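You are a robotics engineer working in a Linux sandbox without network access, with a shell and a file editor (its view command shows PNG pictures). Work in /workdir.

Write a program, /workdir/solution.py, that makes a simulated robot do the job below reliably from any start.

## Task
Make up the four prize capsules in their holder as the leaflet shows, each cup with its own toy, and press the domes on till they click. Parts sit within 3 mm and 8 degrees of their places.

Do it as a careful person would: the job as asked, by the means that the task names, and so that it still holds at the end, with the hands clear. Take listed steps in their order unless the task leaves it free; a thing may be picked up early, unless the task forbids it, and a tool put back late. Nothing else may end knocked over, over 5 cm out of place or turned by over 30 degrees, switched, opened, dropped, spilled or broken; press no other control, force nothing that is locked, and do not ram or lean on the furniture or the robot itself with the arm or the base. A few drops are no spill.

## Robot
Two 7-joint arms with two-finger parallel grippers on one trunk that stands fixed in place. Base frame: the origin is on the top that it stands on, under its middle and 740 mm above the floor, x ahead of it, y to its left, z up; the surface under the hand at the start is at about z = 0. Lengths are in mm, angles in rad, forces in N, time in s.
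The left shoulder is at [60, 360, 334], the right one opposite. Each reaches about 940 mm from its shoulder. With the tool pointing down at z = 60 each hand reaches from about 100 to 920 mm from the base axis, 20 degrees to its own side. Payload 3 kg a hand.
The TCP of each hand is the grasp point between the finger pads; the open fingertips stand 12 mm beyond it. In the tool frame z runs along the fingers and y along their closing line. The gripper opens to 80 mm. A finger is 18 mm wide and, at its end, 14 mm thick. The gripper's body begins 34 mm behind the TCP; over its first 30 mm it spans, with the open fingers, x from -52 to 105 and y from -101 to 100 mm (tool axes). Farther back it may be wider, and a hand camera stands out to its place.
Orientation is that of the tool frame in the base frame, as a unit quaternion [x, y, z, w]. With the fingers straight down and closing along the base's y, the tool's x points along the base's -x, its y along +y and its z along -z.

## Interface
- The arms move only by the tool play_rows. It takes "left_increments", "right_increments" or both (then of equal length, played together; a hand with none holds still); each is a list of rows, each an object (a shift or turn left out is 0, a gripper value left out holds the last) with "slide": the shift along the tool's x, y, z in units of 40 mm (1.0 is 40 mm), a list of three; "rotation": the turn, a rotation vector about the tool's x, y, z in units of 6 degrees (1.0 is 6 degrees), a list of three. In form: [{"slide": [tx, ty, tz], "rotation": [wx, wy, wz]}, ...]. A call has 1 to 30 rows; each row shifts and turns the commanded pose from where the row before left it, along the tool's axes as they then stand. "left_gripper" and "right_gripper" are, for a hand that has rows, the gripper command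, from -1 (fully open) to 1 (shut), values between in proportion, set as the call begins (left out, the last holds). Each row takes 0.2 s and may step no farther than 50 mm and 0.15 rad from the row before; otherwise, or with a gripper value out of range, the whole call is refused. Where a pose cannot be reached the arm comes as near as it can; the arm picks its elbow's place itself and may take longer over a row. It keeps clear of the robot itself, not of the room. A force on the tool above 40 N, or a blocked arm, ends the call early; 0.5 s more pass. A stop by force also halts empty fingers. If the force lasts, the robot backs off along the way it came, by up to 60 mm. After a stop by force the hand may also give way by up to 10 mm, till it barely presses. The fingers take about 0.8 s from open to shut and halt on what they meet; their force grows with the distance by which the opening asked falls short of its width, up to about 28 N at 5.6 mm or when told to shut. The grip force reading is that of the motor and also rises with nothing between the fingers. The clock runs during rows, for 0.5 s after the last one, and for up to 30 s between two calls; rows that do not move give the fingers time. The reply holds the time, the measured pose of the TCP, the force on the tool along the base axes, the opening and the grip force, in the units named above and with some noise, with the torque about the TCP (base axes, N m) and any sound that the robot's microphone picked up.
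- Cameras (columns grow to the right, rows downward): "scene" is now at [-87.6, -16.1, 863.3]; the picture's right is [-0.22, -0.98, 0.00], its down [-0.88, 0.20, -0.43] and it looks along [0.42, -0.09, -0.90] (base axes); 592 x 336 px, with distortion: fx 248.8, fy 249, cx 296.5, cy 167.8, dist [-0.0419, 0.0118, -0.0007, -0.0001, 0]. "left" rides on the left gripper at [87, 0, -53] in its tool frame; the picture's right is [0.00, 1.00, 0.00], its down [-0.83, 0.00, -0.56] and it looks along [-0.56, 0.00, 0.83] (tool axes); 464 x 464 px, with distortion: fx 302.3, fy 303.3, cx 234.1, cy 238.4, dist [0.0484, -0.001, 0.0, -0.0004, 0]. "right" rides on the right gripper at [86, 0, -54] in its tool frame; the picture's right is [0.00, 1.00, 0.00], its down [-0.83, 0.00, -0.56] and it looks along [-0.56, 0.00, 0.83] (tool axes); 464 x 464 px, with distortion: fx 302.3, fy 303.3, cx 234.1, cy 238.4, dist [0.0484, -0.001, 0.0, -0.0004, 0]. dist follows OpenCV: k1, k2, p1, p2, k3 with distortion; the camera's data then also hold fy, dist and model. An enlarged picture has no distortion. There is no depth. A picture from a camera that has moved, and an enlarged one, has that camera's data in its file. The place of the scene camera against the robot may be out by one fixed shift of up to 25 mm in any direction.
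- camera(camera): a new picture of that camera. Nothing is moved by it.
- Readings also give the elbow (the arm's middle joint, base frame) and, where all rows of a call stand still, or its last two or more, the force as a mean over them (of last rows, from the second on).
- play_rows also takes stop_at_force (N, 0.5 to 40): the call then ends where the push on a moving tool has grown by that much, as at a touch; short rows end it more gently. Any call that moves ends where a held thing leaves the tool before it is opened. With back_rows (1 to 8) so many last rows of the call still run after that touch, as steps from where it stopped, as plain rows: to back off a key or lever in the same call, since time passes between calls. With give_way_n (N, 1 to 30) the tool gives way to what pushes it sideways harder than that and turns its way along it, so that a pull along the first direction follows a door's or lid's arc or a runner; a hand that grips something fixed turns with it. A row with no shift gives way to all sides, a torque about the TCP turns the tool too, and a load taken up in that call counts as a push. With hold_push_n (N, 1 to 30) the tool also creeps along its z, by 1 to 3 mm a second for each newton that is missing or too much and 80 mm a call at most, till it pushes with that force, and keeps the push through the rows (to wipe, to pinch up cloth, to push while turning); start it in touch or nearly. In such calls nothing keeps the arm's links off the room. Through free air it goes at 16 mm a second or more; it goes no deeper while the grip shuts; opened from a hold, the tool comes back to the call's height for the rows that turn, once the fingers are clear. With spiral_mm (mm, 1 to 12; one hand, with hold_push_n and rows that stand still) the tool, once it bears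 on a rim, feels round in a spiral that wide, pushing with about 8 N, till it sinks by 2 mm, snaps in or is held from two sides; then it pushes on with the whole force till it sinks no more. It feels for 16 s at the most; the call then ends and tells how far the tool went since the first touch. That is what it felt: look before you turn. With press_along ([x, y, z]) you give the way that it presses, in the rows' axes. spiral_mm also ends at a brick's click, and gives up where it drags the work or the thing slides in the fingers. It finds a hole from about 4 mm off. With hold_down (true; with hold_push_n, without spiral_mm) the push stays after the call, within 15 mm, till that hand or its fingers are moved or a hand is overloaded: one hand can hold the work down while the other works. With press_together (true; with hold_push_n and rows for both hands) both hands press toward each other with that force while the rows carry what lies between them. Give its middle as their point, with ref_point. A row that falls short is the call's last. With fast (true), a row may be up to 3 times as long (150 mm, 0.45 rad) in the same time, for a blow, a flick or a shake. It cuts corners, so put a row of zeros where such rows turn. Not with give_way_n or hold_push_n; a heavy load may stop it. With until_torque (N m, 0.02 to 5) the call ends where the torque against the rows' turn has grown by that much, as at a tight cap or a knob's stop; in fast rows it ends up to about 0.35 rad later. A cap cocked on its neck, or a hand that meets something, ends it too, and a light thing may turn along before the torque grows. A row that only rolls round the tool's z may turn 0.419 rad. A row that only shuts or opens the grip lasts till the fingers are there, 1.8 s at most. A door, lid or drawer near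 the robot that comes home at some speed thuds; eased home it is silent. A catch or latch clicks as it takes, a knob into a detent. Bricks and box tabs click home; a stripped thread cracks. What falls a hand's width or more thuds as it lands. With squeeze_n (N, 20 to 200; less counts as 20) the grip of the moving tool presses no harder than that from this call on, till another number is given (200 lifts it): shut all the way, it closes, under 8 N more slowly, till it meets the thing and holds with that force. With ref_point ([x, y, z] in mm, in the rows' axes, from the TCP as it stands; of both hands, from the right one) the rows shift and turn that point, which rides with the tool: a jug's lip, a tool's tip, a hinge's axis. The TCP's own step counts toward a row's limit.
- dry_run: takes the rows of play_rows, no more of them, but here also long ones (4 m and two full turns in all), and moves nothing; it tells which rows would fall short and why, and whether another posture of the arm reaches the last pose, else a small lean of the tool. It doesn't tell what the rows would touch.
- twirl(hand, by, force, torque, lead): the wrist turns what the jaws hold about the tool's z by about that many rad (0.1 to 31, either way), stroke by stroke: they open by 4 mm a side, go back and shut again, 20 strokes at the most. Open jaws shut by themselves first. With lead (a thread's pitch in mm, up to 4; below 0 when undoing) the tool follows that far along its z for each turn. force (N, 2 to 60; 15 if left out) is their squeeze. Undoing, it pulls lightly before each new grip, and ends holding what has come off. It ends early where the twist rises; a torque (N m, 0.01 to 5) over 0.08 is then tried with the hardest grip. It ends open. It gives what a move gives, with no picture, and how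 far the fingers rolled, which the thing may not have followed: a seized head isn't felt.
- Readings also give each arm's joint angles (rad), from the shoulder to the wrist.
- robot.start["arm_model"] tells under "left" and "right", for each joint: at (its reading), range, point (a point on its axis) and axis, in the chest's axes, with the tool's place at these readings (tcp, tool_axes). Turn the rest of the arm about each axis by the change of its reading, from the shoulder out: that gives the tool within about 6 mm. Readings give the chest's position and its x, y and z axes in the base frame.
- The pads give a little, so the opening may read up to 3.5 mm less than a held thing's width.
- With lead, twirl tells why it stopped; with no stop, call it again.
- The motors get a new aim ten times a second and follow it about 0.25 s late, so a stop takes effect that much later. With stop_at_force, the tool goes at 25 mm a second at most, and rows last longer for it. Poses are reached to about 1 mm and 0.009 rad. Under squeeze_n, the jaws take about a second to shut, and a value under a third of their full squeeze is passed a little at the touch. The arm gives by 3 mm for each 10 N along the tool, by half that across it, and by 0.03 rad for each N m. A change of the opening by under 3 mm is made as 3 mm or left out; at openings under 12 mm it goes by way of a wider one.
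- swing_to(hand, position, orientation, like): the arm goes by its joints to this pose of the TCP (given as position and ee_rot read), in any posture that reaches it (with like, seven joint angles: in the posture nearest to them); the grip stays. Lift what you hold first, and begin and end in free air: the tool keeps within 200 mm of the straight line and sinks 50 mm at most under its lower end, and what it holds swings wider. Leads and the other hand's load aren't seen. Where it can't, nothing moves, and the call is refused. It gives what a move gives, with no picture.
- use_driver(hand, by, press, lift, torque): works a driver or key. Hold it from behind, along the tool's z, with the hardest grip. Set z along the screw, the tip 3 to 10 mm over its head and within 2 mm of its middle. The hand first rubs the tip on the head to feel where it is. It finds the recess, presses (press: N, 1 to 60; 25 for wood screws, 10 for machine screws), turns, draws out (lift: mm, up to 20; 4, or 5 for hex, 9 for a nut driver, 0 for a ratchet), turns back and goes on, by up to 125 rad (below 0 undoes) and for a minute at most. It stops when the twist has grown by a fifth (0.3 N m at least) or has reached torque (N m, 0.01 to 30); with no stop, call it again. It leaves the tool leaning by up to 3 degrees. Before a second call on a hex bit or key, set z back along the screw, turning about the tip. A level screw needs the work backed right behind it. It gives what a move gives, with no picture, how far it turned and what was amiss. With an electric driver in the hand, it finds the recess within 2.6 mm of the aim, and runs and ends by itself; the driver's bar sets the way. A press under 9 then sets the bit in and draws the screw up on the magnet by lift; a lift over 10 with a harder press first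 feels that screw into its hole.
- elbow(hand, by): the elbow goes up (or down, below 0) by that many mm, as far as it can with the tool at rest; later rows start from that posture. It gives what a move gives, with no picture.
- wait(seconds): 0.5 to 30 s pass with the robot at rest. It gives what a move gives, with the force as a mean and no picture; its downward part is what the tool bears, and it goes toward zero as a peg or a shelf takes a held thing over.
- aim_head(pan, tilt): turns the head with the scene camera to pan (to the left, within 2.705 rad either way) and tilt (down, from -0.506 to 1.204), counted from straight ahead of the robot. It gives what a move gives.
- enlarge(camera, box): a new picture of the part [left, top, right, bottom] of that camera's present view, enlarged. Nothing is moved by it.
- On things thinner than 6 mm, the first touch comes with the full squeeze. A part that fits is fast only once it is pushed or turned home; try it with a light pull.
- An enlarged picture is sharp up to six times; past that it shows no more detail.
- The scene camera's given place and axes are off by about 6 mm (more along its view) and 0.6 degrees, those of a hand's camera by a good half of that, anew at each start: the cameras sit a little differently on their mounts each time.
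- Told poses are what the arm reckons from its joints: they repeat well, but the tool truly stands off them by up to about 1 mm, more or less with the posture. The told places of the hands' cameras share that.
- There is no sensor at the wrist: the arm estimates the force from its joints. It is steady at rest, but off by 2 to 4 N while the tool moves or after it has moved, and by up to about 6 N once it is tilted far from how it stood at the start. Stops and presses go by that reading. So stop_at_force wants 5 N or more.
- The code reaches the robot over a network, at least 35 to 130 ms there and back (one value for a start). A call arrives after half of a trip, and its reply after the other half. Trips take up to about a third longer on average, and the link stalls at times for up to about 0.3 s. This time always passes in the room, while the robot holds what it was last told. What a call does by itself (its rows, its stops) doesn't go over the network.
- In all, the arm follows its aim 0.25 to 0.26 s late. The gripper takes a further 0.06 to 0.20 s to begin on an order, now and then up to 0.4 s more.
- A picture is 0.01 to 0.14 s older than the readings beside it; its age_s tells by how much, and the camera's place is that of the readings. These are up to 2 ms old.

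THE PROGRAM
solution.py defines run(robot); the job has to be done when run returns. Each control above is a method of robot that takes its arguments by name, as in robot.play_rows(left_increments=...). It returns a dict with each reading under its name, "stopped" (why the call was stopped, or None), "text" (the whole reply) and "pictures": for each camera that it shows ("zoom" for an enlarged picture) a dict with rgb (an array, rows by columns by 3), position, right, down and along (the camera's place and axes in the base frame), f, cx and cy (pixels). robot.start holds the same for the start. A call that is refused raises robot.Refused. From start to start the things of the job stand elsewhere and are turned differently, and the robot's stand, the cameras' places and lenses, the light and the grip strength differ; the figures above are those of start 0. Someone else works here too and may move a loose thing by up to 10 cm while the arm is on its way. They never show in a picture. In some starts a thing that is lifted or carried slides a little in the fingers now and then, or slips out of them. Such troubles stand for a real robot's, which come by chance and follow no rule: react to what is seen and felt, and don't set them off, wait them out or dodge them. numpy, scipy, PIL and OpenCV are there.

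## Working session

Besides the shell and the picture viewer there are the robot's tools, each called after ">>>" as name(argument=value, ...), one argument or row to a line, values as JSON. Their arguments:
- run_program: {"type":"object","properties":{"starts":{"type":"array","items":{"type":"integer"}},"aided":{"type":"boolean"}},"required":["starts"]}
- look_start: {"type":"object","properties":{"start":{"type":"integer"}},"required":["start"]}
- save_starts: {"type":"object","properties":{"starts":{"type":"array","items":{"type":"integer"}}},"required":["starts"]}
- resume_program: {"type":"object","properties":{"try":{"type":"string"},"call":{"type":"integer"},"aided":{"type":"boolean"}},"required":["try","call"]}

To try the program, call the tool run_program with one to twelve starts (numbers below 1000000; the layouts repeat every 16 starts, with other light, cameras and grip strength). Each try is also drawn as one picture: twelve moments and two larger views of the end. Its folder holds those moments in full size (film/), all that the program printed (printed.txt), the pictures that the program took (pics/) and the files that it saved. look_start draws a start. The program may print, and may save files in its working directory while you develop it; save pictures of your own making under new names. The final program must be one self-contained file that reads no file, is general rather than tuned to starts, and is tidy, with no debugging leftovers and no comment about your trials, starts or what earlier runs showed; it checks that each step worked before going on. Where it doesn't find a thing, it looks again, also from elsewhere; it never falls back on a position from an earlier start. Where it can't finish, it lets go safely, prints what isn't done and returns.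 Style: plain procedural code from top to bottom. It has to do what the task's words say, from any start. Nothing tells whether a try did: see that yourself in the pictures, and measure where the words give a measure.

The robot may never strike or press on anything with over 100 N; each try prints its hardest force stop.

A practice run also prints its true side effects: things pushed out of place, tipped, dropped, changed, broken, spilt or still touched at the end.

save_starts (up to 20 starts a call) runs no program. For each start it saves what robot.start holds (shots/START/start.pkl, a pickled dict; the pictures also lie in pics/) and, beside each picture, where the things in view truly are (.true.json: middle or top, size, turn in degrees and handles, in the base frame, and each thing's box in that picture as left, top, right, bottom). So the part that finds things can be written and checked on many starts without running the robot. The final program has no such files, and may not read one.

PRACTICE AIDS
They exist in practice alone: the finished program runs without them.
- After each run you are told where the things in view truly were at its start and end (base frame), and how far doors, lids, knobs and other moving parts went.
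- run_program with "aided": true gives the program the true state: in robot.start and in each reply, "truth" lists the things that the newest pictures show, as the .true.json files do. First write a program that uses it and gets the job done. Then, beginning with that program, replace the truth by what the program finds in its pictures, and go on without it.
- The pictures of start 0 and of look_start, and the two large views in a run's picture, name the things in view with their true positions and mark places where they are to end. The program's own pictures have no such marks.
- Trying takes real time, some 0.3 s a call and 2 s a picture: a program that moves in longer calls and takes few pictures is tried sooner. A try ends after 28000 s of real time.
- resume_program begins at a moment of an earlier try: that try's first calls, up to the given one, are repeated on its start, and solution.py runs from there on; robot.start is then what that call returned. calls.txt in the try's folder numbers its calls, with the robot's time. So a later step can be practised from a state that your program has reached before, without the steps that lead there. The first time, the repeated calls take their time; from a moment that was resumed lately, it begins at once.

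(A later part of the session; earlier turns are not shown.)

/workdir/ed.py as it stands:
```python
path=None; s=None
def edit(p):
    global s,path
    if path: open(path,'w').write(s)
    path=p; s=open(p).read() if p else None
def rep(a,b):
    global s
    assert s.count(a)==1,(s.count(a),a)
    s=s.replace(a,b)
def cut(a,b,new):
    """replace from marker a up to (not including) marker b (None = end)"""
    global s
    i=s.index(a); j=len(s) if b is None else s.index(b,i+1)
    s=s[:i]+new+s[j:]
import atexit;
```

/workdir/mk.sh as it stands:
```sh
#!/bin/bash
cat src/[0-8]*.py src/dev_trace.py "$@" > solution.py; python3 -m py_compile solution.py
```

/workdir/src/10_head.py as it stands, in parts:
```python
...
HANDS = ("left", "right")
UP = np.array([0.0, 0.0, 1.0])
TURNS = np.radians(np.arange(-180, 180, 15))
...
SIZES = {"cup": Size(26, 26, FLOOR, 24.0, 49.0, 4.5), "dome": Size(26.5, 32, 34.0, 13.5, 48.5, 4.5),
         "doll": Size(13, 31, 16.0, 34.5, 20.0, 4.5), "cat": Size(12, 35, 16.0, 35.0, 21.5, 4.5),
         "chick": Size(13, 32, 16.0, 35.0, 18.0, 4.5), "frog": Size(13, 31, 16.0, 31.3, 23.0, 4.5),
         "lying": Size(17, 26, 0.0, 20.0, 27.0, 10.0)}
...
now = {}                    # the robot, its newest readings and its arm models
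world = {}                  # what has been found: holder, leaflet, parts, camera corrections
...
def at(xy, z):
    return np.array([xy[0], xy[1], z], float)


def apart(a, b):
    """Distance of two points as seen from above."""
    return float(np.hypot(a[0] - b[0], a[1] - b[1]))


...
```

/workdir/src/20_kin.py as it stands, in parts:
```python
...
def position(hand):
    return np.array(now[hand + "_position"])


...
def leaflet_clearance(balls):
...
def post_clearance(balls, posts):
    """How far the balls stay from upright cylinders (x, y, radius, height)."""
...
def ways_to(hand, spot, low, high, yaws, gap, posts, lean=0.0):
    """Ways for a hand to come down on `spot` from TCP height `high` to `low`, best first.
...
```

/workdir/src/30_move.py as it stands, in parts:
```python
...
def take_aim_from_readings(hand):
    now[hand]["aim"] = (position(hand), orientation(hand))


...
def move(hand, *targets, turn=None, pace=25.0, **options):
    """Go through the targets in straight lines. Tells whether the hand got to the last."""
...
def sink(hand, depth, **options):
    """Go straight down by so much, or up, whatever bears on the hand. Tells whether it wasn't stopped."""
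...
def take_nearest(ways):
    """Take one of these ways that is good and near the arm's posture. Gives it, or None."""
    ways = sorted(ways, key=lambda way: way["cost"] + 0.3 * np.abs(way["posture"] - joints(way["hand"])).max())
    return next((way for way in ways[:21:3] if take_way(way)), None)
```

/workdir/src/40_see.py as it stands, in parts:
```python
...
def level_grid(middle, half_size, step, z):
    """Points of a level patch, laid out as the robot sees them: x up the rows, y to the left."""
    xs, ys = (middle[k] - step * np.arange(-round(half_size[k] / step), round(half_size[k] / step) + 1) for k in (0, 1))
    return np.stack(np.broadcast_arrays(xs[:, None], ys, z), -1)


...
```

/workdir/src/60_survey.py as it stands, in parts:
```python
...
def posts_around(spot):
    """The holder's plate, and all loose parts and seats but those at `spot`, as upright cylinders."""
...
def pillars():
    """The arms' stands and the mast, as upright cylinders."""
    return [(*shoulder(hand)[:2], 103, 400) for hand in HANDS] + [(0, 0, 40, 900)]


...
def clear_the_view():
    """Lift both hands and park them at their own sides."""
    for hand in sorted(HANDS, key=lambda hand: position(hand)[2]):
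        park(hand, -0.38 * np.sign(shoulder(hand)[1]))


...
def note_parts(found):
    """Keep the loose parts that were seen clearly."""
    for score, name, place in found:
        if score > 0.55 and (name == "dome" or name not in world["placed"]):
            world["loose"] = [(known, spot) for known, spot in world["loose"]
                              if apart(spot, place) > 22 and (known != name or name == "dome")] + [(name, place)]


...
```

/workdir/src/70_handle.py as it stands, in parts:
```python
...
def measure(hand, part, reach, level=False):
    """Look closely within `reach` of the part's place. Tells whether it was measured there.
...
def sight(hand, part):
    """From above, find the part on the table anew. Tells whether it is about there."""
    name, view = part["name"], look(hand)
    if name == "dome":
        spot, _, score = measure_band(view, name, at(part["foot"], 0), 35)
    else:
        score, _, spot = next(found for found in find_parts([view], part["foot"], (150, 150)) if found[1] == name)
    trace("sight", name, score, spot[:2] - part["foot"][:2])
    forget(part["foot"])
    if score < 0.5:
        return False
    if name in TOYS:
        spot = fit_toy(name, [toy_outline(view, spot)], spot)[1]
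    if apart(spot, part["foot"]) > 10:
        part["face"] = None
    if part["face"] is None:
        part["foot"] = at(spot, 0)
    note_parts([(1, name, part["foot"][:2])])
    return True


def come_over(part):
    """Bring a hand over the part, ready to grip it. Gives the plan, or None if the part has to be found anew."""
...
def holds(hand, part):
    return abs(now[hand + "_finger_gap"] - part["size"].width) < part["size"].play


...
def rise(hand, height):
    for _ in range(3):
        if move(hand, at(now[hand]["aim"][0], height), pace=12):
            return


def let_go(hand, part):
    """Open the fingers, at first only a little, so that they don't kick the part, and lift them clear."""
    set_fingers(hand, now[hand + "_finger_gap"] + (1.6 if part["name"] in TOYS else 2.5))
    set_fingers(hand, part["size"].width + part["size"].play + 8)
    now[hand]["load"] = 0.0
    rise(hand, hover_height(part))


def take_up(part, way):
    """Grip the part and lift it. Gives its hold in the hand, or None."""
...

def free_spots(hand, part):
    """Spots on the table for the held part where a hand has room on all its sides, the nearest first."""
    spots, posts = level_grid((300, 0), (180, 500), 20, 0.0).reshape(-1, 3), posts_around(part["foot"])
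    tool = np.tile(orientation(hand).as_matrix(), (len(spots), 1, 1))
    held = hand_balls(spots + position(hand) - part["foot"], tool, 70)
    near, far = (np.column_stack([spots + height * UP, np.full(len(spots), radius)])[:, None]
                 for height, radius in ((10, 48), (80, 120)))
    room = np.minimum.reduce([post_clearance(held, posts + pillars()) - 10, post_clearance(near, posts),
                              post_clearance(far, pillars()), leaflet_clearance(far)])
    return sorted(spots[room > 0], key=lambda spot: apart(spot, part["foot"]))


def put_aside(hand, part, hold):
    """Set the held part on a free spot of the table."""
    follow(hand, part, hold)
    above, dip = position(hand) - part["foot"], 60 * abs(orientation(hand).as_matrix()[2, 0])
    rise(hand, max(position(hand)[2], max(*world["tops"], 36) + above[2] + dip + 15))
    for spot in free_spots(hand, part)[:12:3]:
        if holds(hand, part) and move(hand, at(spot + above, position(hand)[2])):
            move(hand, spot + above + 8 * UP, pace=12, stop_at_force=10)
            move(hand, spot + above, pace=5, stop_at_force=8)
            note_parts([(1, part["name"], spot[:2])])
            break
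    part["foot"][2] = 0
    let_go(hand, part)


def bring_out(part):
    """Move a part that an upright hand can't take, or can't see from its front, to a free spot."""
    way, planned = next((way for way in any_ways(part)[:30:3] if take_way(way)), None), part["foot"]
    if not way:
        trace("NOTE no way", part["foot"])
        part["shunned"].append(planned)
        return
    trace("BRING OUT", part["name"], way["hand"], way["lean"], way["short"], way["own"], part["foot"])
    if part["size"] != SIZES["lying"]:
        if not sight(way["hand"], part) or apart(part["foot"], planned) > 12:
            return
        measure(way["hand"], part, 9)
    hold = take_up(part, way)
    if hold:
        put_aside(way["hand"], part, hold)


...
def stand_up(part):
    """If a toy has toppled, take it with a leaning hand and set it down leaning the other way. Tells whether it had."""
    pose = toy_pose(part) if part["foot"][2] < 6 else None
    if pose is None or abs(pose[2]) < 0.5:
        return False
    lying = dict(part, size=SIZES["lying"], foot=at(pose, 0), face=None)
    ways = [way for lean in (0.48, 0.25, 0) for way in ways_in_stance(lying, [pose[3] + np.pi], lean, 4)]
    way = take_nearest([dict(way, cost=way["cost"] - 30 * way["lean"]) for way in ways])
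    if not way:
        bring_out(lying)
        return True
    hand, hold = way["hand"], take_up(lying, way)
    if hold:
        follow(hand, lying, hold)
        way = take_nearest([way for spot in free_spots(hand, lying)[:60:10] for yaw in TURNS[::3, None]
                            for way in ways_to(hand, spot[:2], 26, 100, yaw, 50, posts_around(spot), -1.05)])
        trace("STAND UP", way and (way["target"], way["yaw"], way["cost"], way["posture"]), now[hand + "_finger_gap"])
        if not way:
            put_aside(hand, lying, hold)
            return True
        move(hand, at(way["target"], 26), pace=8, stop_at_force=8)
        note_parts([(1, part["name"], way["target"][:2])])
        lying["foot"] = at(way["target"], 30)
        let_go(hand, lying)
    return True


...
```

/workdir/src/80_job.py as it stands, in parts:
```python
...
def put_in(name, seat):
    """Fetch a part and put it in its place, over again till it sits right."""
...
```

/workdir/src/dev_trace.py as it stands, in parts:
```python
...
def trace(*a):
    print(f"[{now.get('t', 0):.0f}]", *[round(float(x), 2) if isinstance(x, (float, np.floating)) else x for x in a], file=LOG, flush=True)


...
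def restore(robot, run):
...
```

```bash
cd /workdir && cat > /tmp/p.py <<'E'
from ed import *
edit("src/70_handle.py")
cut('def free_spots(hand, part):', 'def bring_out(part):', '''def free_spots(place):
    """Spots on the table where a hand has room on all its sides, the nearest to `place` first."""
    spots = level_grid((300, 0), (180, 460), 20, 0.0).reshape(-1, 3)
    near, far = (np.column_stack([spots + height * UP, np.full(len(spots), radius)])[:, None]
                 for height, radius in ((10, 55), (80, 120)))
    room = np.minimum.reduce([post_clearance(near, posts_around(np.zeros(2))), post_clearance(far, pillars()),
                              leaflet_clearance(far)])
    return sorted(spots[room > 0], key=lambda spot: apart(spot, place))


def put_aside(hand, part, lean):
    """Set the held part on a free spot of the table, with the hand leaning so much, or else where it is."""
    low = now[hand]["load"]
    if holds(hand, part):
        way = take_nearest([way for spot in free_spots(position(hand))[:60:10] for yaw in TURNS[::3, None]
                      for way in ways_to(hand, spot[:2], low, low + 60, yaw, 60, posts_around(spot), lean)])
        trace("ASIDE", way and (way["target"], way["yaw"], way["cost"], way["posture"]), now[hand + "_finger_gap"])
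    if holds(hand, part):
        if move(hand, at(now[hand]["aim"][0], low + 8), pace=12, stop_at_force=10):
            sink(hand, 8, pace=5, stop_at_force=8)
        note_parts([(1, part["name"], position(hand)[:2])])
    part["foot"] = at(position(hand), 0)
    let_go(hand, part)


''')
rep('''        if not sight(way["hand"], part) or apart(part["foot"], planned) > 12:
            return
        measure(way["hand"], part, 9)
    hold = take_up(part, way)
    if hold:
        put_aside(way["hand"], part, hold)
''', '''        if not sight(way["hand"], part) or apart(part["foot"], planned) > 7:
            return
        measure(way["hand"], part, 9)
    if take_up(part, way):
        put_aside(way["hand"], part, way["lean"])
''')
cut('''        bring_out(lying)
        return True
''', '''    return True


# ---------------------------------------------------------------- putting''', '''        bring_out(lying)
    elif take_up(lying, way):
        now[way["hand"]]["load"] = 26.0
        put_aside(way["hand"], lying, -1.05)
''')
rep('''    for _ in range(3):
        if move(hand, at(now[hand]["aim"][0], height), pace=12):
            return
''', '''    for _ in range(3):
        if position(hand)[2] > height or move(hand, at(now[hand]["aim"][0], height), pace=12):
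            return
''')
edit("src/80_job.py")
rep('put_aside(hand, part, hold)', 'put_aside(hand, part, 0)')
edit(None)
E
python3 /tmp/p.py; grep -n "def stand_up" -A 18 src/70_handle.py; cat > e24.py <<'E'


def run(robot):
    now["clicks"] = 0
    restore(robot, "044_start3")
    hand = "right"
    for h in HANDS: take_aim_from_readings(h)
    now[hand]["load"] = 16.9
    world["loose"] = []
    part = {"name": "dome", "size": SIZES["dome"], "seat": 3, "foot": None, "face": None, "failed": [], "shunned": [], "corrections": 0}
    put_aside(hand, part, 0.42)
    put_in("dome", 3)
    clear_the_view()
E
./mk.sh e24.py
```

```text
251:def stand_up(part):
252-    """If a toy has toppled, take it with a leaning hand and set it down leaning the other way. Tells whether it had."""
253-    pose = toy_pose(part) if part["foot"][2] < 6 else None
254-    if pose is None or abs(pose[2]) < 0.5:
255-        return False
256-    lying = dict(part, size=SIZES["lying"], foot=at(pose, 0), face=None)
257-    ways = [way for lean in (0.48, 0.25, 0) for way in ways_in_stance(lying, [pose[3] + np.pi], lean, 4)]
258-    way = take_nearest([dict(way, cost=way["cost"] - 30 * way["lean"]) for way in ways])
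259-    if not way:
260-        bring_out(lying)
261-    elif take_up(lying, way):
262-        now[way["hand"]]["load"] = 26.0
263-        put_aside(way["hand"], lying, -1.05)
264-    return True
265-
266-
267-# ---------------------------------------------------------------- putting a part in its place
268-
269-def carry(hand, part, drops):
```

>>> resume_program(
  try="044_start3",
  call=366,
  aided=true,
)

```text
start 3: the program ran to its end; ended at 612 s after 49 calls; force stops 0; side effects: none; picture: runs/046_start3/film.png
truly, at the start (base frame, mm): pink capsule cup middle [180.0, -80.0, 13.0], turned -157.0 degrees; toy doll middle [229.0, 125.0, 16.0], turned 54.0 degrees; blue capsule cup middle [310.0, 155.0, 13.0], turned -140.0 degrees; toy cat middle [235.0, -264.0, 18.0], turned -169.0 degrees; orange capsule cup middle [314.0, 339.0, 13.0], turned 96.0 degrees; toy chick middle [282.0, -512.0, 16.0], turned 133.0 degrees; purple capsule cup middle [444.0, -117.0, 13.0], turned 71.0 degrees; toy frog middle [93.0, 215.0, 15.0], turned -27.0 degrees; clear capsule dome middle [447.0, -353.0, 16.0], turned 132.0 degrees; clear capsule dome middle [273.0, -200.0, 16.0], turned -87.0 degrees; clear capsule dome middle [447.0, -255.0, 16.0], turned -158.0 degrees; capsule leaflet middle [632.0, -41.0, 133.0], turned -95.0 degrees
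truly, at the end (base frame, mm): pink capsule cup middle [340.0, -10.0, 25.0], turned -128.0 degrees; toy doll middle [342.0, -10.0, 32.0], turned -91.0 degrees; blue capsule cup middle [340.0, -90.0, 25.0], turned -125.0 degrees; toy cat middle [341.0, -90.0, 34.0], turned -90.0 degrees; orange capsule cup middle [340.0, -170.0, 25.0], turned 141.0 degrees; toy chick middle [340.0, -170.0, 32.0], turned -91.0 degrees; purple capsule cup middle [341.0, -249.0, 25.0], turned 71.0 degrees; toy frog middle [340.0, -249.0, 31.0], turned -90.0 degrees; clear capsule dome middle [340.0, -170.0, 50.0], turned 147.0 degrees; clear capsule dome middle [340.0, -10.0, 50.0], turned -57.0 degrees; clear capsule dome middle [340.0, -90.0, 50.0], turned -171.0 degrees; clear capsule dome middle [341.0, -249.0, 50.0], turned -4.0 degrees
```

```bash
cd /workdir && head -30 runs/046_start3/trace.txt | cut -c1-200
```

```text
[534] restored 553.2 533.6 head_views None
[534] route 6
[538] swing right [ 215. -540.   68.] [-1.17  0.2   0.65  2.81  2.24 -0.26 -0.15] [-1.13  0.2   0.62  2.81  2.25 -0.26 -0.16] None
[539] swing right [ 308. -530.  100.] [-1.15 -0.03  0.87  2.91  1.79 -0.02 -0.66] [-1.01 -0.02  0.73  2.9   1.81 -0.03 -0.68] None
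[542] swing right [ 341. -468.  112.] [-1.12 -0.27  1.09  3.01  1.34  0.22 -1.17] [-1.12 -0.27  1.08  3.01  1.34  0.23 -1.17] None
[543] swing right [ 410. -423.  111.] [-1.07 -0.07  0.93  2.83  0.9   0.41 -1.68] [-1.13 -0.07  0.99  2.83  0.92  0.41 -1.7 ] None
[545] swing right [ 441. -418.  104.] [-1.02  0.12  0.77  2.66  0.45  0.6  -2.19] [-0.98  0.11  0.73  2.66  0.46  0.6  -2.19] None
[546] swing right [ 440. -460.   77.] [-0.97  0.31  0.61  2.48  0.    0.79 -2.7 ] [-0.99  0.31  0.63  2.48 -0.01  0.78 -2.69] None
[546] ASIDE (array([ 440. , -460. ,   76.9]), 2.356194490192345, 0.6379674364830705, array([-0.97,  0.31,  0.61,  2.48,  0.  ,  0.79, -2.7 ])) 45.9
[556] ===== dome 3 [ 440.  -459.6    0. ]
[556] route 3
[558] swing right [ 440. -459.   65.] [-0.78  0.26  0.46  2.58 -0.04  0.57 -2.53] [-0.78  0.26  0.46  2.58 -0.03  0.57 -2.53] None
[560] swing right [ 440. -459.   63.] [-0.61  0.23  0.31  2.63 -0.02  0.46 -2.38] [-0.61  0.23  0.31  2.63 -0.03  0.46 -2.37] None
[561] swing right [ 440. -460.   60.] [-0.26  0.21  0.    2.73  0.    0.2  -2.09] [-0.28  0.21  0.02  2.73 -0.03  0.2  -2.07] None
[561] sight dome 0.88 [-7.45  7.78]
[561] band dome [ 432.39 -451.7    -0.  ] None 0.77 | err [-0.61  0.3  -0.  ] tilt 0
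[567] band dome [ 432.39 -451.5    -0.2 ] None 0.94 | err [-0.61  0.5  -0.2 ] tilt 0
[570] gripped 46.6 [-0.19 -0.1   0.  ]
[572] route 3
[573] swing right [ 444. -345.  120.] [-0.48 -0.04  0.55  2.81  0.37  0.3  -1.77] [-0.2  -0.03  0.27  2.81  0.34  0.3  -1.75] None
[575] swing right [ 406. -271.  135.] [-0.68 -0.27  1.07  2.87  0.78  0.42 -1.49] [-0.63 -0.25  1.01  2.87  0.74  0.41 -1.46] None
[577] swing right [ 340. -250.   90.] [-0.88 -0.5   1.59  2.92  1.2   0.54 -1.22] [-0.87 -0.44  1.57  2.92  1.15  0.49 -1.19] None
[579] line up 0.63 -0.2
[579] under cup [ 0.49  0.63 -0.09] 0.94
[579] held (3, 0.1) 0.0 [-0.22  0.17  0.11] [ 0.34 -0.34] 0.74
[579] over dome [ 340.64 -249.13   53.69] None 0 | err [ 0.64  0.87 -0.31] tilt 0
[581] line up 0.52 0.59
[582] line up 0.07 0.29
[583] down [-0.01 -0.16  5.17] None 51.9
[590] dome on seat [0.94 1.33 0.24] [ 0.16 -0.3 ] 0.64
```

```bash
cd /workdir && ./mk.sh && cat sm.py
```

```text
import sys,glob,re
import numpy as np
for r in sorted(sum([glob.glob(f'runs/{a}*') for a in sys.argv[1:]],[])):
    print('##',r, open(r+'/printed.txt').read()[-150:].strip())
    last=None; out=[]; errs=[]
    for l in open(r+'/trace.txt'):
        l=l.rstrip(); w=l.split('] ',1)[1] if '] ' in l else l
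        nums=lambda s:[float(x) for x in re.findall(r'-?\d+\.?\d*(?:e-?\d+)?',s)]
        if w.startswith('====='):
            k=w.split('[')[0]
            pass
            last=k
        elif re.match(r'STOPPED|refused|LOST|POSE|STAND|SET RIGHT|route None|NOTE',w): out.append(re.sub(r'stopped in row|; the commanded.*|the force on the tool changed by as much as was asked| it found no way.*','',l)[:130]+'  <'+(last or '')[6:]+'>')
        elif w.startswith('BRING'): out.append(l)
        elif w.startswith('held ['):
            n=nums(w)
            if max(map(abs,n[:3]))>1.2 or (len(n)>3 and abs(n[3])>4): out.append(l[:150]+'  <'+last[6:]+'>')
        elif w.startswith('held (3, 0.1)'):
            n=nums(w)[3:]
            if max(map(abs,n[:3]))>1.5 or max(map(abs,n[3:5]))>1.5 or n[-1]<0.5: out.append(l[:150]+'  <'+last[6:]+'>')
        elif w.startswith('TRUE'):
            t=re.findall(r"\('(\w+)', array\(\[(.*?)\]\), (.*?), (.*?)\)",w)
            errs.append(' '.join('%s %.1f'%(a[:3],np.hypot(*nums(b)[:2]))+('/%d'%(float(c)+90) if a not in('cup','dome') else '')+(' z%d'%nums(b)[2] if a=='dome' and nums(b)[2]!=50 else '')+(' tilt'+d if d!='0' else '') for a,b,c,d in t))
        elif w.startswith('loose'):
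            n=w.count('array')
            if n!=12: out.append(l[:12]+' %d'%n)
        elif w.startswith('capsule False'): out.append(l[:30])
        elif w.startswith('calibrated') and nums(w)[4]<0.8: out.append(l[:150])
    print('\n'.join(o[:170] for o in (out if len(out)<16 else out[:14]+['... %d more'%(len(out)-14)]))); print(' | '.join(errs), l.split(' ')[0])
```

>>> run_program(
  starts=[16,20,21,24,25,30,31,35],
  aided=true,
)

```text
start 16: the program ran to its end; ended at 620 s after 430 calls; force stops 0; side effects: none; picture: runs/047_start16/film.png
truly, at the start (base frame, mm): pink capsule cup middle [82.0, 184.0, 13.0], turned 34.0 degrees; toy doll middle [198.0, -45.0, 16.0], turned 23.0 degrees; blue capsule cup middle [312.0, 185.0, 13.0], turned 163.0 degrees; toy cat middle [306.0, 258.0, 18.0], turned 10.0 degrees; orange capsule cup middle [229.0, 289.0, 13.0], turned -108.0 degrees; toy chick middle [118.0, -204.0, 16.0], turned 118.0 degrees; purple capsule cup middle [391.0, 300.0, 13.0], turned -136.0 degrees; toy frog middle [197.0, 8.0, 15.0], turned 126.0 degrees; clear capsule dome middle [216.0, -342.0, 16.0], turned 37.0 degrees; clear capsule dome middle [400.0, -273.0, 16.0], turned 149.0 degrees; clear capsule dome middle [82.0, -117.0, 16.0], turned 34.0 degrees; clear capsule dome middle [193.0, -434.0, 16.0], turned -82.0 degrees; capsule leaflet middle [575.0, 34.0, 133.0], turned -83.0 degrees; gift box leaflet middle [851.0, 280.0, 133.0], turned 90.0 degrees; white gift box tuck flap middle [986.0, -80.0, 2.0], turned to -0.0 degrees (shut 90.0, open 0.0)
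truly, at the end (base frame, mm): pink capsule cup middle [290.0, 40.0, 25.0], turned -11.0 degrees; toy doll middle [291.0, 39.0, 32.0], turned -90.0 degrees; blue capsule cup middle [290.0, -41.0, 25.0], turned 179.0 degrees; toy cat middle [291.0, -41.0, 34.0], turned -90.0 degrees; orange capsule cup middle [290.0, -121.0, 25.0], turned 162.0 degrees; toy chick middle [290.0, -121.0, 32.0], turned -90.0 degrees; purple capsule cup middle [290.0, -199.0, 25.0], turned -151.0 degrees; toy frog middle [291.0, -200.0, 31.0], turned -89.0 degrees; clear capsule dome middle [290.0, -121.0, 50.0], turned 142.0 degrees; clear capsule dome middle [290.0, -41.0, 50.0], turned 120.0 degrees; clear capsule dome middle [290.0, 40.0, 50.0], turned 172.0 degrees; clear capsule dome middle [290.0, -199.0, 50.0], turned 179.0 degrees
truly, parts that move: white gift box tuck flap turns from 90 (shut) to 0 (open) degrees: -0 at the start, -0 to -0 on the way, -0 at the end

start 20: the program ran to its end; ended at 616 s after 438 calls; force stops 0; side effects: none; picture: runs/047_start20/film.png
truly, at the start (base frame, mm): pink capsule cup middle [472.0, 117.0, 13.0], turned -42.0 degrees; toy doll middle [256.0, -126.0, 16.0], turned -85.0 degrees; blue capsule cup middle [175.0, 4.0, 13.0], turned -136.0 degrees; toy cat middle [269.0, -25.0, 18.0], turned -21.0 degrees; orange capsule cup middle [429.0, -102.0, 13.0], turned 145.0 degrees; purple capsule cup middle [175.0, 261.0, 13.0], turned -96.0 degrees; toy frog middle [239.0, -208.0, 15.0], turned -13.0 degrees; clear capsule dome middle [277.0, -377.0, 16.0], turned -28.0 degrees; clear capsule dome middle [438.0, -273.0, 16.0], turned 34.0 degrees; clear capsule dome middle [173.0, -101.0, 16.0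], turned -152.0 degrees; clear capsule dome middle [377.0, -432.0, 16.0], turned -120.0 degrees; capsule leaflet middle [624.0, -155.0, 133.0], turned -96.0 degrees
truly, at the end (base frame, mm): pink capsule cup middle [340.0, -10.0, 25.0], turned -117.0 degrees; toy doll middle [341.0, -10.0, 32.0], turned -90.0 degrees; blue capsule cup middle [340.0, -91.0, 25.0], turned -135.0 degrees; toy cat middle [341.0, -91.0, 34.0], turned -91.0 degrees; orange capsule cup middle [340.0, -169.0, 25.0], turned 130.0 degrees; toy chick middle [338.0, -170.0, 32.0], turned -90.0 degrees; purple capsule cup middle [340.0, -250.0, 25.0], turned 148.0 degrees; toy frog middle [340.0, -250.0, 31.0], turned -91.0 degrees; clear capsule dome middle [340.0, -169.0, 50.0], turned -13.0 degrees; clear capsule dome middle [340.0, -91.0, 50.0], turned -26.0 degrees; clear capsule dome middle [340.0, -10.0, 50.0], turned -137.0 degrees; clear capsule dome middle [340.0, -250.0, 50.0], turned -90.0 degrees

start 21: the program ran to its end; ended at 558 s after 397 calls; force stops 0; side effects: none; picture: runs/047_start21/film.png
truly, at the start (base frame, mm): pink capsule cup middle [217.0, 192.0, 13.0], turned -25.0 degrees; toy doll middle [441.0, -195.0, 16.0], turned 13.0 degrees; blue capsule cup middle [428.0, 73.0, 13.0], turned -120.0 degrees; toy cat middle [130.0, -204.0, 18.0], turned -153.0 degrees; orange capsule cup middle [318.0, 124.0, 13.0], turned -47.0 degrees; toy chick middle [194.0, -335.0, 16.0], turned 66.0 degrees; purple capsule cup middle [248.0, -148.0, 13.0], turned -75.0 degrees; toy frog middle [439.0, -41.0, 15.0], turned -47.0 degrees; clear capsule dome middle [433.0, -486.0, 16.0], turned 76.0 degrees; clear capsule dome middle [244.0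, -263.0, 16.0], turned -140.0 degrees; clear capsule dome middle [442.0, -336.0, 16.0], turned -108.0 degrees; capsule leaflet middle [621.0, -170.0, 133.0], turned -98.0 degrees
truly, at the end (base frame, mm): pink capsule cup middle [340.0, -110.0, 25.0], turned -85.0 degrees; toy doll middle [341.0, -110.0, 32.0], turned -89.0 degrees; blue capsule cup middle [340.0, -189.0, 25.0], turned -121.0 degrees; toy cat middle [340.0, -189.0, 34.0], turned -89.0 degrees; orange capsule cup middle [340.0, -269.0, 25.0], turned -17.0 degrees; toy chick middle [341.0, -269.0, 32.0], turned -90.0 degrees; purple capsule cup middle [341.0, -350.0, 25.0], turned -74.0 degrees; toy frog middle [340.0, -349.0, 31.0], turned -94.0 degrees; clear capsule dome middle [341.0, -350.0, 50.0], turned -101.0 degrees; clear capsule dome middle [340.0, -269.0, 50.0], turned 141.0 degrees; clear capsule dome middle [340.0, -110.0, 50.0], turned -155.0 degrees; clear capsule dome middle [340.0, -189.0, 50.0], turned -49.0 degrees

start 24: the program ran to its end; ended at 585 s after 400 calls; force stops 0; side effects: none; picture: runs/047_start24/film.png
truly, at the start (base frame, mm): pink capsule cup middle [146.0, 130.0, 13.0], turned 128.0 degrees; toy doll middle [427.0, -299.0, 16.0], turned -81.0 degrees; blue capsule cup middle [529.0, 77.0, 13.0], turned -110.0 degrees; toy cat middle [292.0, 79.0, 18.0], turned -73.0 degrees; orange capsule cup middle [144.0, 32.0, 13.0], turned 153.0 degrees; toy chick middle [240.0, -253.0, 16.0], turned 96.0 degrees; purple capsule cup middle [393.0, -8.0, 13.0], turned 168.0 degrees; clear capsule dome middle [416.0, -388.0, 16.0], turned 153.0 degrees; clear capsule dome middle [467.0, -677.0, 16.0], turned -97.0 degrees;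 capsule leaflet middle [609.0, -202.0, 133.0], turned -78.0 degrees; gift box leaflet middle [901.0, 130.0, 133.0], turned 90.0 degrees
truly, at the end (base frame, mm): pink capsule cup middle [340.0, -110.0, 25.0], turned 23.0 degrees; toy doll middle [340.0, -111.0, 32.0], turned -90.0 degrees; blue capsule cup middle [340.0, -189.0, 25.0], turned -95.0 degrees; toy cat middle [341.0, -189.0, 34.0], turned -90.0 degrees; orange capsule cup middle [340.0, -269.0, 25.0], turned 138.0 degrees; toy chick middle [340.0, -270.0, 32.0], turned -90.0 degrees; purple capsule cup middle [341.0, -350.0, 25.0], turned 123.0 degrees; toy frog middle [340.0, -350.0, 31.0], turned -87.0 degrees; clear capsule dome middle [340.0, -110.0, 50.0], turned 168.0 degrees; clear capsule dome middle [340.0, -269.0, 50.0], turned -98.0 degrees; clear capsule dome middle [341.0, -350.0, 50.0], turned -98.0 degrees; clear capsule dome middle [340.0, -189.0, 50.0], turned -34.0 degrees

start 25: the program ran to its end; ended at 531 s after 383 calls; force stops 0; side effects: none; picture: runs/047_start25/film.png
truly, at the start (base frame, mm): pink capsule cup middle [436.0, 61.0, 13.0], turned 119.0 degrees; toy doll middle [87.0, 92.0, 16.0], turned 72.0 degrees; blue capsule cup middle [304.0, 311.0, 13.0], turned -158.0 degrees; toy cat middle [140.0, 227.0, 18.0], turned 57.0 degrees; orange capsule cup middle [211.0, 64.0, 13.0], turned -5.0 degrees; toy chick middle [273.0, -108.0, 16.0], turned -46.0 degrees; purple capsule cup middle [219.0, 150.0, 13.0], turned -95.0 degrees; toy frog middle [186.0, -166.0, 15.0], turned 89.0 degrees; clear capsule dome middle [430.0, -20.0, 16.0], turned -80.0 degrees; clear capsule dome middle [311.0, -425.0, 16.0], turned 156.0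 degrees; clear capsule dome middle [434.0, -104.0, 16.0], turned 5.0 degrees; clear capsule dome middle [323.0, -294.0, 16.0], turned 140.0 degrees; capsule leaflet middle [600.0, -58.0, 133.0], turned -90.0 degrees; gift box leaflet middle [901.0, 330.0, 133.0], turned 90.0 degrees
truly, at the end (base frame, mm): pink capsule cup middle [339.0, 90.0, 25.0], turned 118.0 degrees; toy doll middle [341.0, 90.0, 32.0], turned -91.0 degrees; blue capsule cup middle [340.0, 10.0, 25.0], turned -128.0 degrees; toy cat middle [341.0, 10.0, 34.0], turned -90.0 degrees; orange capsule cup middle [339.0, -70.0, 25.0], turned -5.0 degrees; toy chick middle [340.0, -70.0, 32.0], turned -91.0 degrees; purple capsule cup middle [340.0, -150.0, 25.0], turned -95.0 degrees; toy frog middle [340.0, -151.0, 31.0], turned -90.0 degrees; clear capsule dome middle [339.0, 90.0, 50.0], turned 158.0 degrees; clear capsule dome middle [340.0, -150.0, 50.0], turned -69.0 degrees; clear capsule dome middle [340.0, 10.0, 50.0], turned -100.0 degrees; clear capsule dome middle [339.0, -70.0, 50.0], turned -175.0 degrees

start 30: the program ran to its end; ended at 580 s after 409 calls; force stops 0; side effects: none; picture: runs/047_start30/film.png
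truly, at the start (base frame, mm): pink capsule cup middle [434.0, 398.0, 13.0], turned 24.0 degrees; toy doll middle [253.0, 74.0, 16.0], turned 46.0 degrees; blue capsule cup middle [134.0, 115.0, 13.0], turned -17.0 degrees; toy cat middle [421.0, -197.0, 18.0], turned 151.0 degrees; orange capsule cup middle [69.0, 217.0, 13.0], turned -150.0 degrees; toy chick middle [233.0, -138.0, 16.0], turned -104.0 degrees; purple capsule cup middle [471.0, 305.0, 13.0], turned 128.0 degrees; toy frog middle [183.0, -90.0, 15.0], turned -168.0 degrees; clear capsule dome middle [183.0, -209.0, 16.0], turned 71.0 degrees; clear capsule dome middle [275.0, -467.0, 16.0], turned 178.0 degrees; clear capsule dome middle [434.0, -33.0, 16.0], turned -105.0 degrees; clear capsule dome middle [391.0, -345.0, 16.0], turned -81.0 degrees; capsule leaflet middle [616.0, 8.0, 133.0], turned -101.0 degrees; gift box leaflet middle [901.0, 330.0, 133.0], turned 90.0 degrees
truly, at the end (base frame, mm): pink capsule cup middle [340.0, 90.0, 25.0], turned 23.0 degrees; toy doll middle [340.0, 90.0, 32.0], turned -90.0 degrees; blue capsule cup middle [341.0, 10.0, 25.0], turned -51.0 degrees; toy cat middle [340.0, 12.0, 34.0], turned -90.0 degrees; orange capsule cup middle [340.0, -70.0, 25.0], turned 177.0 degrees; toy chick middle [340.0, -70.0, 32.0], turned -91.0 degrees; purple capsule cup middle [340.0, -150.0, 25.0], turned 127.0 degrees; toy frog middle [340.0, -150.0, 31.0], turned -89.0 degrees; clear capsule dome middle [341.0, 10.0, 50.0], turned 126.0 degrees; clear capsule dome middle [340.0, -150.0, 50.0], turned -56.0 degrees; clear capsule dome middle [340.0, 90.0, 50.0], turned 14.0 degrees; clear capsule dome middle [340.0, -70.0, 50.0], turned -7.0 degrees

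start 31: the program ran to its end; ended at 559 s after 408 calls; force stops 0; side effects: none; picture: runs/047_start31/film.png
truly, at the start (base frame, mm): pink capsule cup middle [399.0, 330.0, 13.0], turned -4.0 degrees; toy doll middle [425.0, 107.0, 16.0], turned -68.0 degrees; blue capsule cup middle [92.0, 183.0, 13.0], turned 76.0 degrees; toy cat middle [397.0, 402.0, 18.0], turned -30.0 degrees; orange capsule cup middle [208.0, 142.0, 13.0], turned 81.0 degrees; toy chick middle [264.0, 35.0, 16.0], turned -99.0 degrees; purple capsule cup middle [189.0, 278.0, 13.0], turned 106.0 degrees; toy frog middle [438.0, 238.0, 15.0], turned 78.0 degrees; clear capsule dome middle [428.0, 5.0, 16.0], turned 66.0 degrees; clear capsule dome middle [251.0, -258.0, 16.0], turned -152.0 degrees; clear capsule dome middle [390.0, -211.0, 16.0], turned -116.0 degrees; clear capsule dome middle [248.0, -392.0, 16.0], turned -59.0 degrees; capsule leaflet middle [599.0, 13.0, 133.0], turned -91.0 degrees
truly, at the end (base frame, mm): pink capsule cup middle [339.0, 190.0, 25.0], turned -4.0 degrees; toy doll middle [340.0, 190.0, 32.0], turned -90.0 degrees; blue capsule cup middle [340.0, 110.0, 25.0], turned 46.0 degrees; toy cat middle [341.0, 109.0, 34.0], turned -91.0 degrees; orange capsule cup middle [340.0, 30.0, 25.0], turned 81.0 degrees; toy chick middle [339.0, 30.0, 32.0], turned -90.0 degrees; purple capsule cup middle [340.0, -50.0, 25.0], turned 32.0 degrees; toy frog middle [340.0, -50.0, 31.0], turned -91.0 degrees; clear capsule dome middle [339.0, 190.0, 50.0], turned 80.0 degrees; clear capsule dome middle [340.0, 30.0, 50.0], turned -93.0 degrees; clear capsule dome middle [340.0, 110.0, 50.0], turned -131.0 degrees; clear capsule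 dome middle [340.0, -50.0, 50.0], turned 16.0 degrees; dish cloth middle [551.0, -799.0, 41.0], its own corners [[393.0, -954.0, 41.0], [696.0, -957.0, 42.0], [704.0, -653.0, 41.0], [401.0, -651.0, 41.0]], 100% lying open

start 35: the program ran to its end; ended at 595 s after 416 calls; force stops 0; side effects: none; picture: runs/047_start35/film.png
truly, at the start (base frame, mm): pink capsule cup middle [180.0, -80.0, 13.0], turned -157.0 degrees; toy doll middle [229.0, 125.0, 16.0], turned 54.0 degrees; blue capsule cup middle [310.0, 155.0, 13.0], turned -140.0 degrees; toy cat middle [235.0, -264.0, 18.0], turned -169.0 degrees; orange capsule cup middle [314.0, 339.0, 13.0], turned 96.0 degrees; purple capsule cup middle [444.0, -117.0, 13.0], turned 71.0 degrees; toy frog middle [93.0, 215.0, 15.0], turned -27.0 degrees; clear capsule dome middle [447.0, -353.0, 16.0], turned 132.0 degrees; clear capsule dome middle [273.0, -200.0, 16.0], turned -87.0 degrees; clear capsule dome middle [447.0, -255.0, 16.0], turned -158.0 degrees; capsule leaflet middle [632.0, -41.0, 133.0], turned -95.0 degrees
truly, at the end (base frame, mm): pink capsule cup middle [339.0, -10.0, 25.0], turned -128.0 degrees; toy doll middle [340.0, -10.0, 32.0], turned -91.0 degrees; blue capsule cup middle [340.0, -90.0, 25.0], turned -124.0 degrees; toy cat middle [340.0, -89.0, 34.0], turned -88.0 degrees; orange capsule cup middle [340.0, -170.0, 25.0], turned 141.0 degrees; toy chick middle [341.0, -170.0, 32.0], turned -91.0 degrees; purple capsule cup middle [341.0, -249.0, 25.0], turned 70.0 degrees; toy frog middle [340.0, -249.0, 31.0], turned -90.0 degrees; clear capsule dome middle [340.0, -170.0, 50.0], turned 146.0 degrees; clear capsule dome middle [339.0,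 -10.0, 50.0], turned -49.0 degrees; clear capsule dome middle [340.0, -90.0, 50.0], turned -172.0 degrees; clear capsule dome middle [341.0, -249.0, 50.0], turned 71.0 degrees
```

```bash
cd /workdir && python3 sm.py 047
```

```text
## runs/047_start16 
[317] SET RIGHT frog 0.02 [-3.37 -0.67  0.  ] -78.8  <frog 3 >
[448] BRING OUT dome left 0.42 4 28.38 [ 214.  -340.5    0. ]
[528] BRING OUT dome right 0.3 3 11.25 [ 187. -435.    0.]
cup 0.3 dol 1.2/0 dom 0.3 | cup 0.7 cat 1.2/0 dom 0.7 | cup 0.7 chi 0.7/0 dom 0.7 | cup 1.3 fro 1.1/1 dom 1.3 [620]
## runs/047_start20 
[139] BRING OUT purple cup right 0.42 4 26.86 [179.5 262.5   0. ]
[257] POSE cat [266.94 -24.47   0.  ] None [(0.31, array([ -0., -22.])), (1.49, array([ 157., -163.])), (1.71, array([  64., -148.  <cat 1 >
[261] BRING OUT cat left 0 0 94.67 [266.94 -24.47   0.  ]
[399] SET RIGHT frog 0.83 [-1.01  2.81 -0.  ] 19.83  <frog 3 >
cup 0.2 dol 1.1/0 dom 0.2 | cup 0.9 cat 1.3/-1 dom 0.9 | cup 1.1 chi 2.2/0 dom 1.1 | cup 0.4 fro 0.4/-1 dom 0.4 [616]
## runs/047_start21 
[260] BRING OUT chick left 0.42 4 8.21 [ 195.23 -334.48    0.  ]
[347] SET RIGHT frog 3.27 [-1.39 -1.24 -0.  ] -48.39  <frog 3 >
cup 1.6 dol 0.6/1 dom 1.6 | cup 0.8 cat 0.8/1 dom 0.8 | cup 0.9 chi 1.8/0 dom 0.9 | cup 2.7 fro 1.8/-4 dom 2.7 [558]
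## runs/047_start24 
[83] held (3, 0.1) 0.73 [ 1.86  0.88 -1.05] [0.11 0.6 ] 0.71  <pink cup 0 >
[326] SET RIGHT frog -2.01 [ 3.71  0.28 -0.  ] -85.67  <frog 3 >
[404] BRING OUT dome right 0.42 10 2.45 [ 182.44 -377.98    0.  ]
[406] BRING OUT dome right 0.42 10 2.31 [ 180.99 -385.34    0.  ]
[431] STOPPED play_rows  3 (right hand):   <dome 1 >
cup 0.4 dol 0.9/0 dom 0.4 | cup 1.2 cat 1.8/0 dom 1.2 | cup 1.2 chi 0.3/0 dom 1.2 | cup 1.3 fro 0.3/3 dom 1.3 [585]
## runs/047_start25 
[184] refused  <cat 1 >
[189] BRING OUT cat right 0.42 4 27.71 [139.2  227.07   0.  ]
cup 1.2 dol 1.0/-1 dom 1.2 | cup 0.5 cat 1.1/0 dom 0.5 | cup 1.0 chi 0.5/-1 dom 1.0 | cup 0.5 fro 1.5/0 dom 0.5 [531]
## runs/047_start30 
[113] refused  <orange cup 2 >
[117] refused  <orange cup 2 >
[118] BRING OUT orange cup right 0.3 3 2.85 [ 70.  220.5   0. ]
[350] SET RIGHT frog 0.44 [-5.59 -1.4  -0.  ] -75.94  <frog 3 >
[549] held (3, 0.1) 0.0 [0.17 0.24 0.2 ] [0.2  0.01] 0.4  <dome 3 >
cup 0.5 dol 0.5/0 dom 0.5 | cup 1.3 cat 1.7/0 dom 1.3 | cup 0.4 chi 0.4/-1 dom 0.4 | cup 0.4 fro 0.4/1 dom 0.4 [580]
## runs/047_start31 
[70] held (3, 0.1) 0.73 [ 2.04  0.5  -0.8 ] [-0.35  0.36] 0.72  <pink cup 0 >
[139] BRING OUT purple cup right 0.42 4 24.71 [188.5 279.    0. ]
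[160] STOPPED play_rows  3 (right hand):   <purple cup 3 >
[316] SET RIGHT frog 1.2 [-0.49  1.58 -0.  ] 17.09  <frog 3 >
cup 0.8 dol 0.2/0 dom 0.8 | cup 0.3 cat 1.6/-1 dom 0.3 | cup 0.3 chi 0.7/0 dom 0.3 | cup 0.4 fro 0.4/-1 dom 0.4 [559]
## runs/047_start35 
[296] BRING OUT frog right 0.3 3 11.76 [ 92.11 215.26   0.  ]
[509] BRING OUT dome right 0.42 10 5.24 [ 128.84 -466.48    0.  ]
[511] BRING OUT dome right 0.42 4 6.75 [ 129.81 -474.33    0.  ]
cup 1.9 dol 0.9/-1 dom 1.9 | cup 0.4 cat 0.9/2 dom 0.4 | cup 0.2 chi 1.1/-1 dom 0.2 | cup 1.8 fro 1.1/0 dom 1.8 [595]
```

```bash
cd /workdir && cat > t_err.py <<'E'
import sys,glob,re
import numpy as np
nums=lambda s:[float(x) for x in re.findall(r'-?\d+\.?\d*(?:e-?\d+)?',s)]
rows=[]
for r in sorted(sum([glob.glob(f'runs/{a}*') for a in sys.argv[1:]],[])):
    last={}; sit={}; seat={}
    for l in open(r+'/trace.txt'):
        w=l.rstrip().split('] ',1)[-1]
        m=re.match(r'face (\w+) \[(.*?)\] .* True \| err \[(.*?)\]',w)
        if m: last[m[1]]=(np.array(nums(m[2])[:2]),np.array(nums(m[3])[:2]))
        m=re.match(r'sits (\w+) \[(.*?)\]',w)
        if m and m[1] in last: sit[m[1]]=(last[m[1]],np.array(nums(m[2])[:2]))
        m=re.match(r'dome on seat \[(.*?)\]',w)
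        if w.startswith('over dome'): over=np.array(nums(w)[:2])
        if w.startswith('TRUE'):
            t={a:np.array(nums(b)[:2]) for a,b,c,d in re.findall(r"\('(\w+)', array\(\[(.*?)\]\), (.*?), (.*?)\)",w)}
            for toy in t:
                if toy in sit and 'cup' in t:
                    (est,err),off=sit[toy]
                    true_seat=np.round(est/10)*10
                    before=est-err-true_seat
                    # my seat estimate: truth is integer, t = truth - myseat
                    cands=[np.array([i,j]) for i in range(-4,5) for j in range(-4,5)]
                    rows.append((r,toy,before,err,off,t[toy],t['cup'],true_seat))
import pickle
for toy in ('doll','cat','chick','frog'):
    R=[x for x in rows if x[1]==toy]
    b=np.array([x[2] for x in R]); e=np.array([x[3] for x in R]); o=np.array([x[4] for x in R]); rel=np.array([x[5]-x[6] for x in R])
    np.set_printoptions(precision=2,suppress=True)
    print(toy,len(R),'true at sit',b.mean(0),b.std(0),'max',np.hypot(*b.T).max().round(1),'| meas err',e.mean(0),e.std(0),'| told off',o.mean(0),o.std(0),'| final-cup',rel.mean(0),rel.std(0),np.hypot(*rel.T).max().round(1))
E
python3 t_err.py 039 040 044 047; ls runs/047_start20
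```

```text
doll 20 true at sit [ 0.55 -0.2 ] [0.5  0.51] max 1.4 | meas err [-0.7  0.2] [0.63 0.58] | told off [ 0.03 -0.15] [0.49 0.38] | final-cup [ 0.8  -0.15] [0.68 0.48] 2.0
cat 20 true at sit [0.35 0.05] [0.57 0.59] max 1.4 | meas err [-0.18 -0.07] [0.74 0.58] | told off [ 0.11 -0.11] [0.37 0.41] | final-cup [0.4  0.05] [0.66 0.74] 2.2
chick 19 true at sit [-0.32  0.05] [0.57 0.6 ] max 2.2 | meas err [0.45 0.29] [0.59 0.48] | told off [-0.03  0.03] [0.46 0.43] | final-cup [-0.32  0.11] [0.86 0.55] 2.2
frog 19 true at sit [-0.16  0.05] [0.49 0.6 ] max 1.4 | meas err [0.49 0.43] [0.71 0.46] | told off [0.17 0.03] [0.4  0.48] | final-cup [-0.05  0.  ] [0.83 0.56] 2.0
calls.txt
film
film.png
looks.pkl
pics
printed.txt
solution.py
trace.txt
```

```bash
cd /workdir && cat > t_err2.py <<'E'
import sys,glob,re
import numpy as np
np.set_printoptions(precision=2,suppress=True)
nums=lambda s:[float(x) for x in re.findall(r'-?\d+\.?\d*(?:e-?\d+)?',s)]
D={}
for r in sorted(sum([glob.glob(f'runs/{a}*') for a in sys.argv[1:]],[])):
    L=[l.rstrip().split('] ',1)[-1] for l in open(r+'/trace.txt')]
    for i,w in enumerate(L):
        m=re.match(r'face (\w+) \[(.*?)\] (\S+) True \| err \[(.*?)\].*yaw err (\S+)',w)
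        if m:
            f=np.radians(float(m[3])); e=nums(m[4]); z=nums(m[2])[2]
            nxt=L[i+1] if i+1<len(L) else ''
            k='grip' if nxt.startswith('gripped') else 'table' if z<5 else 'held' if nxt.startswith('held') else 'seat'
            D.setdefault((m[1],k),[]).append([e[0]*np.cos(f)+e[1]*np.sin(f),-e[0]*np.sin(f)+e[1]*np.cos(f),float(m[5])])
        m=re.match(r'(band|over) (.*?) \[(.*?)\].*\| err \[(.*?)\]',w)
        if m and m[2].split()[-1] in('cup','dome'):
            D.setdefault((m[2].split()[-1],m[1]+('S' if nums(m[3])[2]>5 else 'T')),[]).append(nums(m[4])[:3])
for k in sorted(D):
    a=np.array(D[k]); print(k,len(a),a.mean(0),a.std(0))
E
python3 t_err2.py 039 040 044 047
```

```text
('cat', 'grip') 22 [ 0.07 -0.25 -0.35] [0.84 0.56 0.59]
('cat', 'held') 19 [ 0.09 -0.05 -0.15] [0.68 0.52 0.99]
('cat', 'seat') 24 [ 0.14 -0.02 -0.17] [0.7  0.58 0.31]
('cat', 'table') 40 [ 0.23 -0.11 -0.32] [0.79 0.69 0.76]
('chick', 'grip') 21 [-0.66 -0.14  0.42] [0.68 0.35 0.59]
('chick', 'held') 18 [-0.89 -0.22  0.58] [0.66 0.25 0.58]
('chick', 'seat') 19 [-0.45 -0.3   0.21] [0.59 0.49 0.44]
('chick', 'table') 68 [-0.12 -0.74  0.61] [0.56 0.64 0.7 ]
('cup', 'bandS') 95 [0.21 0.23 0.07] [0.59 0.64 0.31]
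('cup', 'bandT') 167 [0.07 0.08 0.11] [0.91 0.53 0.24]
('cup', 'overS') 85 [0.21 0.04 0.34] [0.66 0.55 0.47]
('doll', 'grip') 20 [ 0.14 -0.46  0.16] [0.64 0.49 0.42]
('doll', 'held') 20 [ 0.21 -0.37  0.19] [0.74 0.6  0.46]
('doll', 'seat') 22 [ 0.72 -0.19  0.02] [0.61 0.56 0.42]
('doll', 'table') 40 [ 0.4  -0.39  0.07] [0.62 0.49 0.64]
('dome', 'bandT') 164 [-0.01 -0.08 -0.11] [0.84 0.69 0.3 ]
('dome', 'overS') 78 [ 0.67 -0.11 -0.23] [0.59 0.73 0.38]
('frog', 'grip') 21 [-0.58 -0.08  0.22] [0.61 0.6  0.54]
('frog', 'held') 14 [-1.02 -0.45  0.11] [0.68 0.41 0.5 ]
('frog', 'seat') 41 [-0.51 -0.3  -0.31] [0.64 0.51 0.59]
('frog', 'table') 42 [ 0.23  0.24 -0.04] [0.97 0.63 0.48]
```

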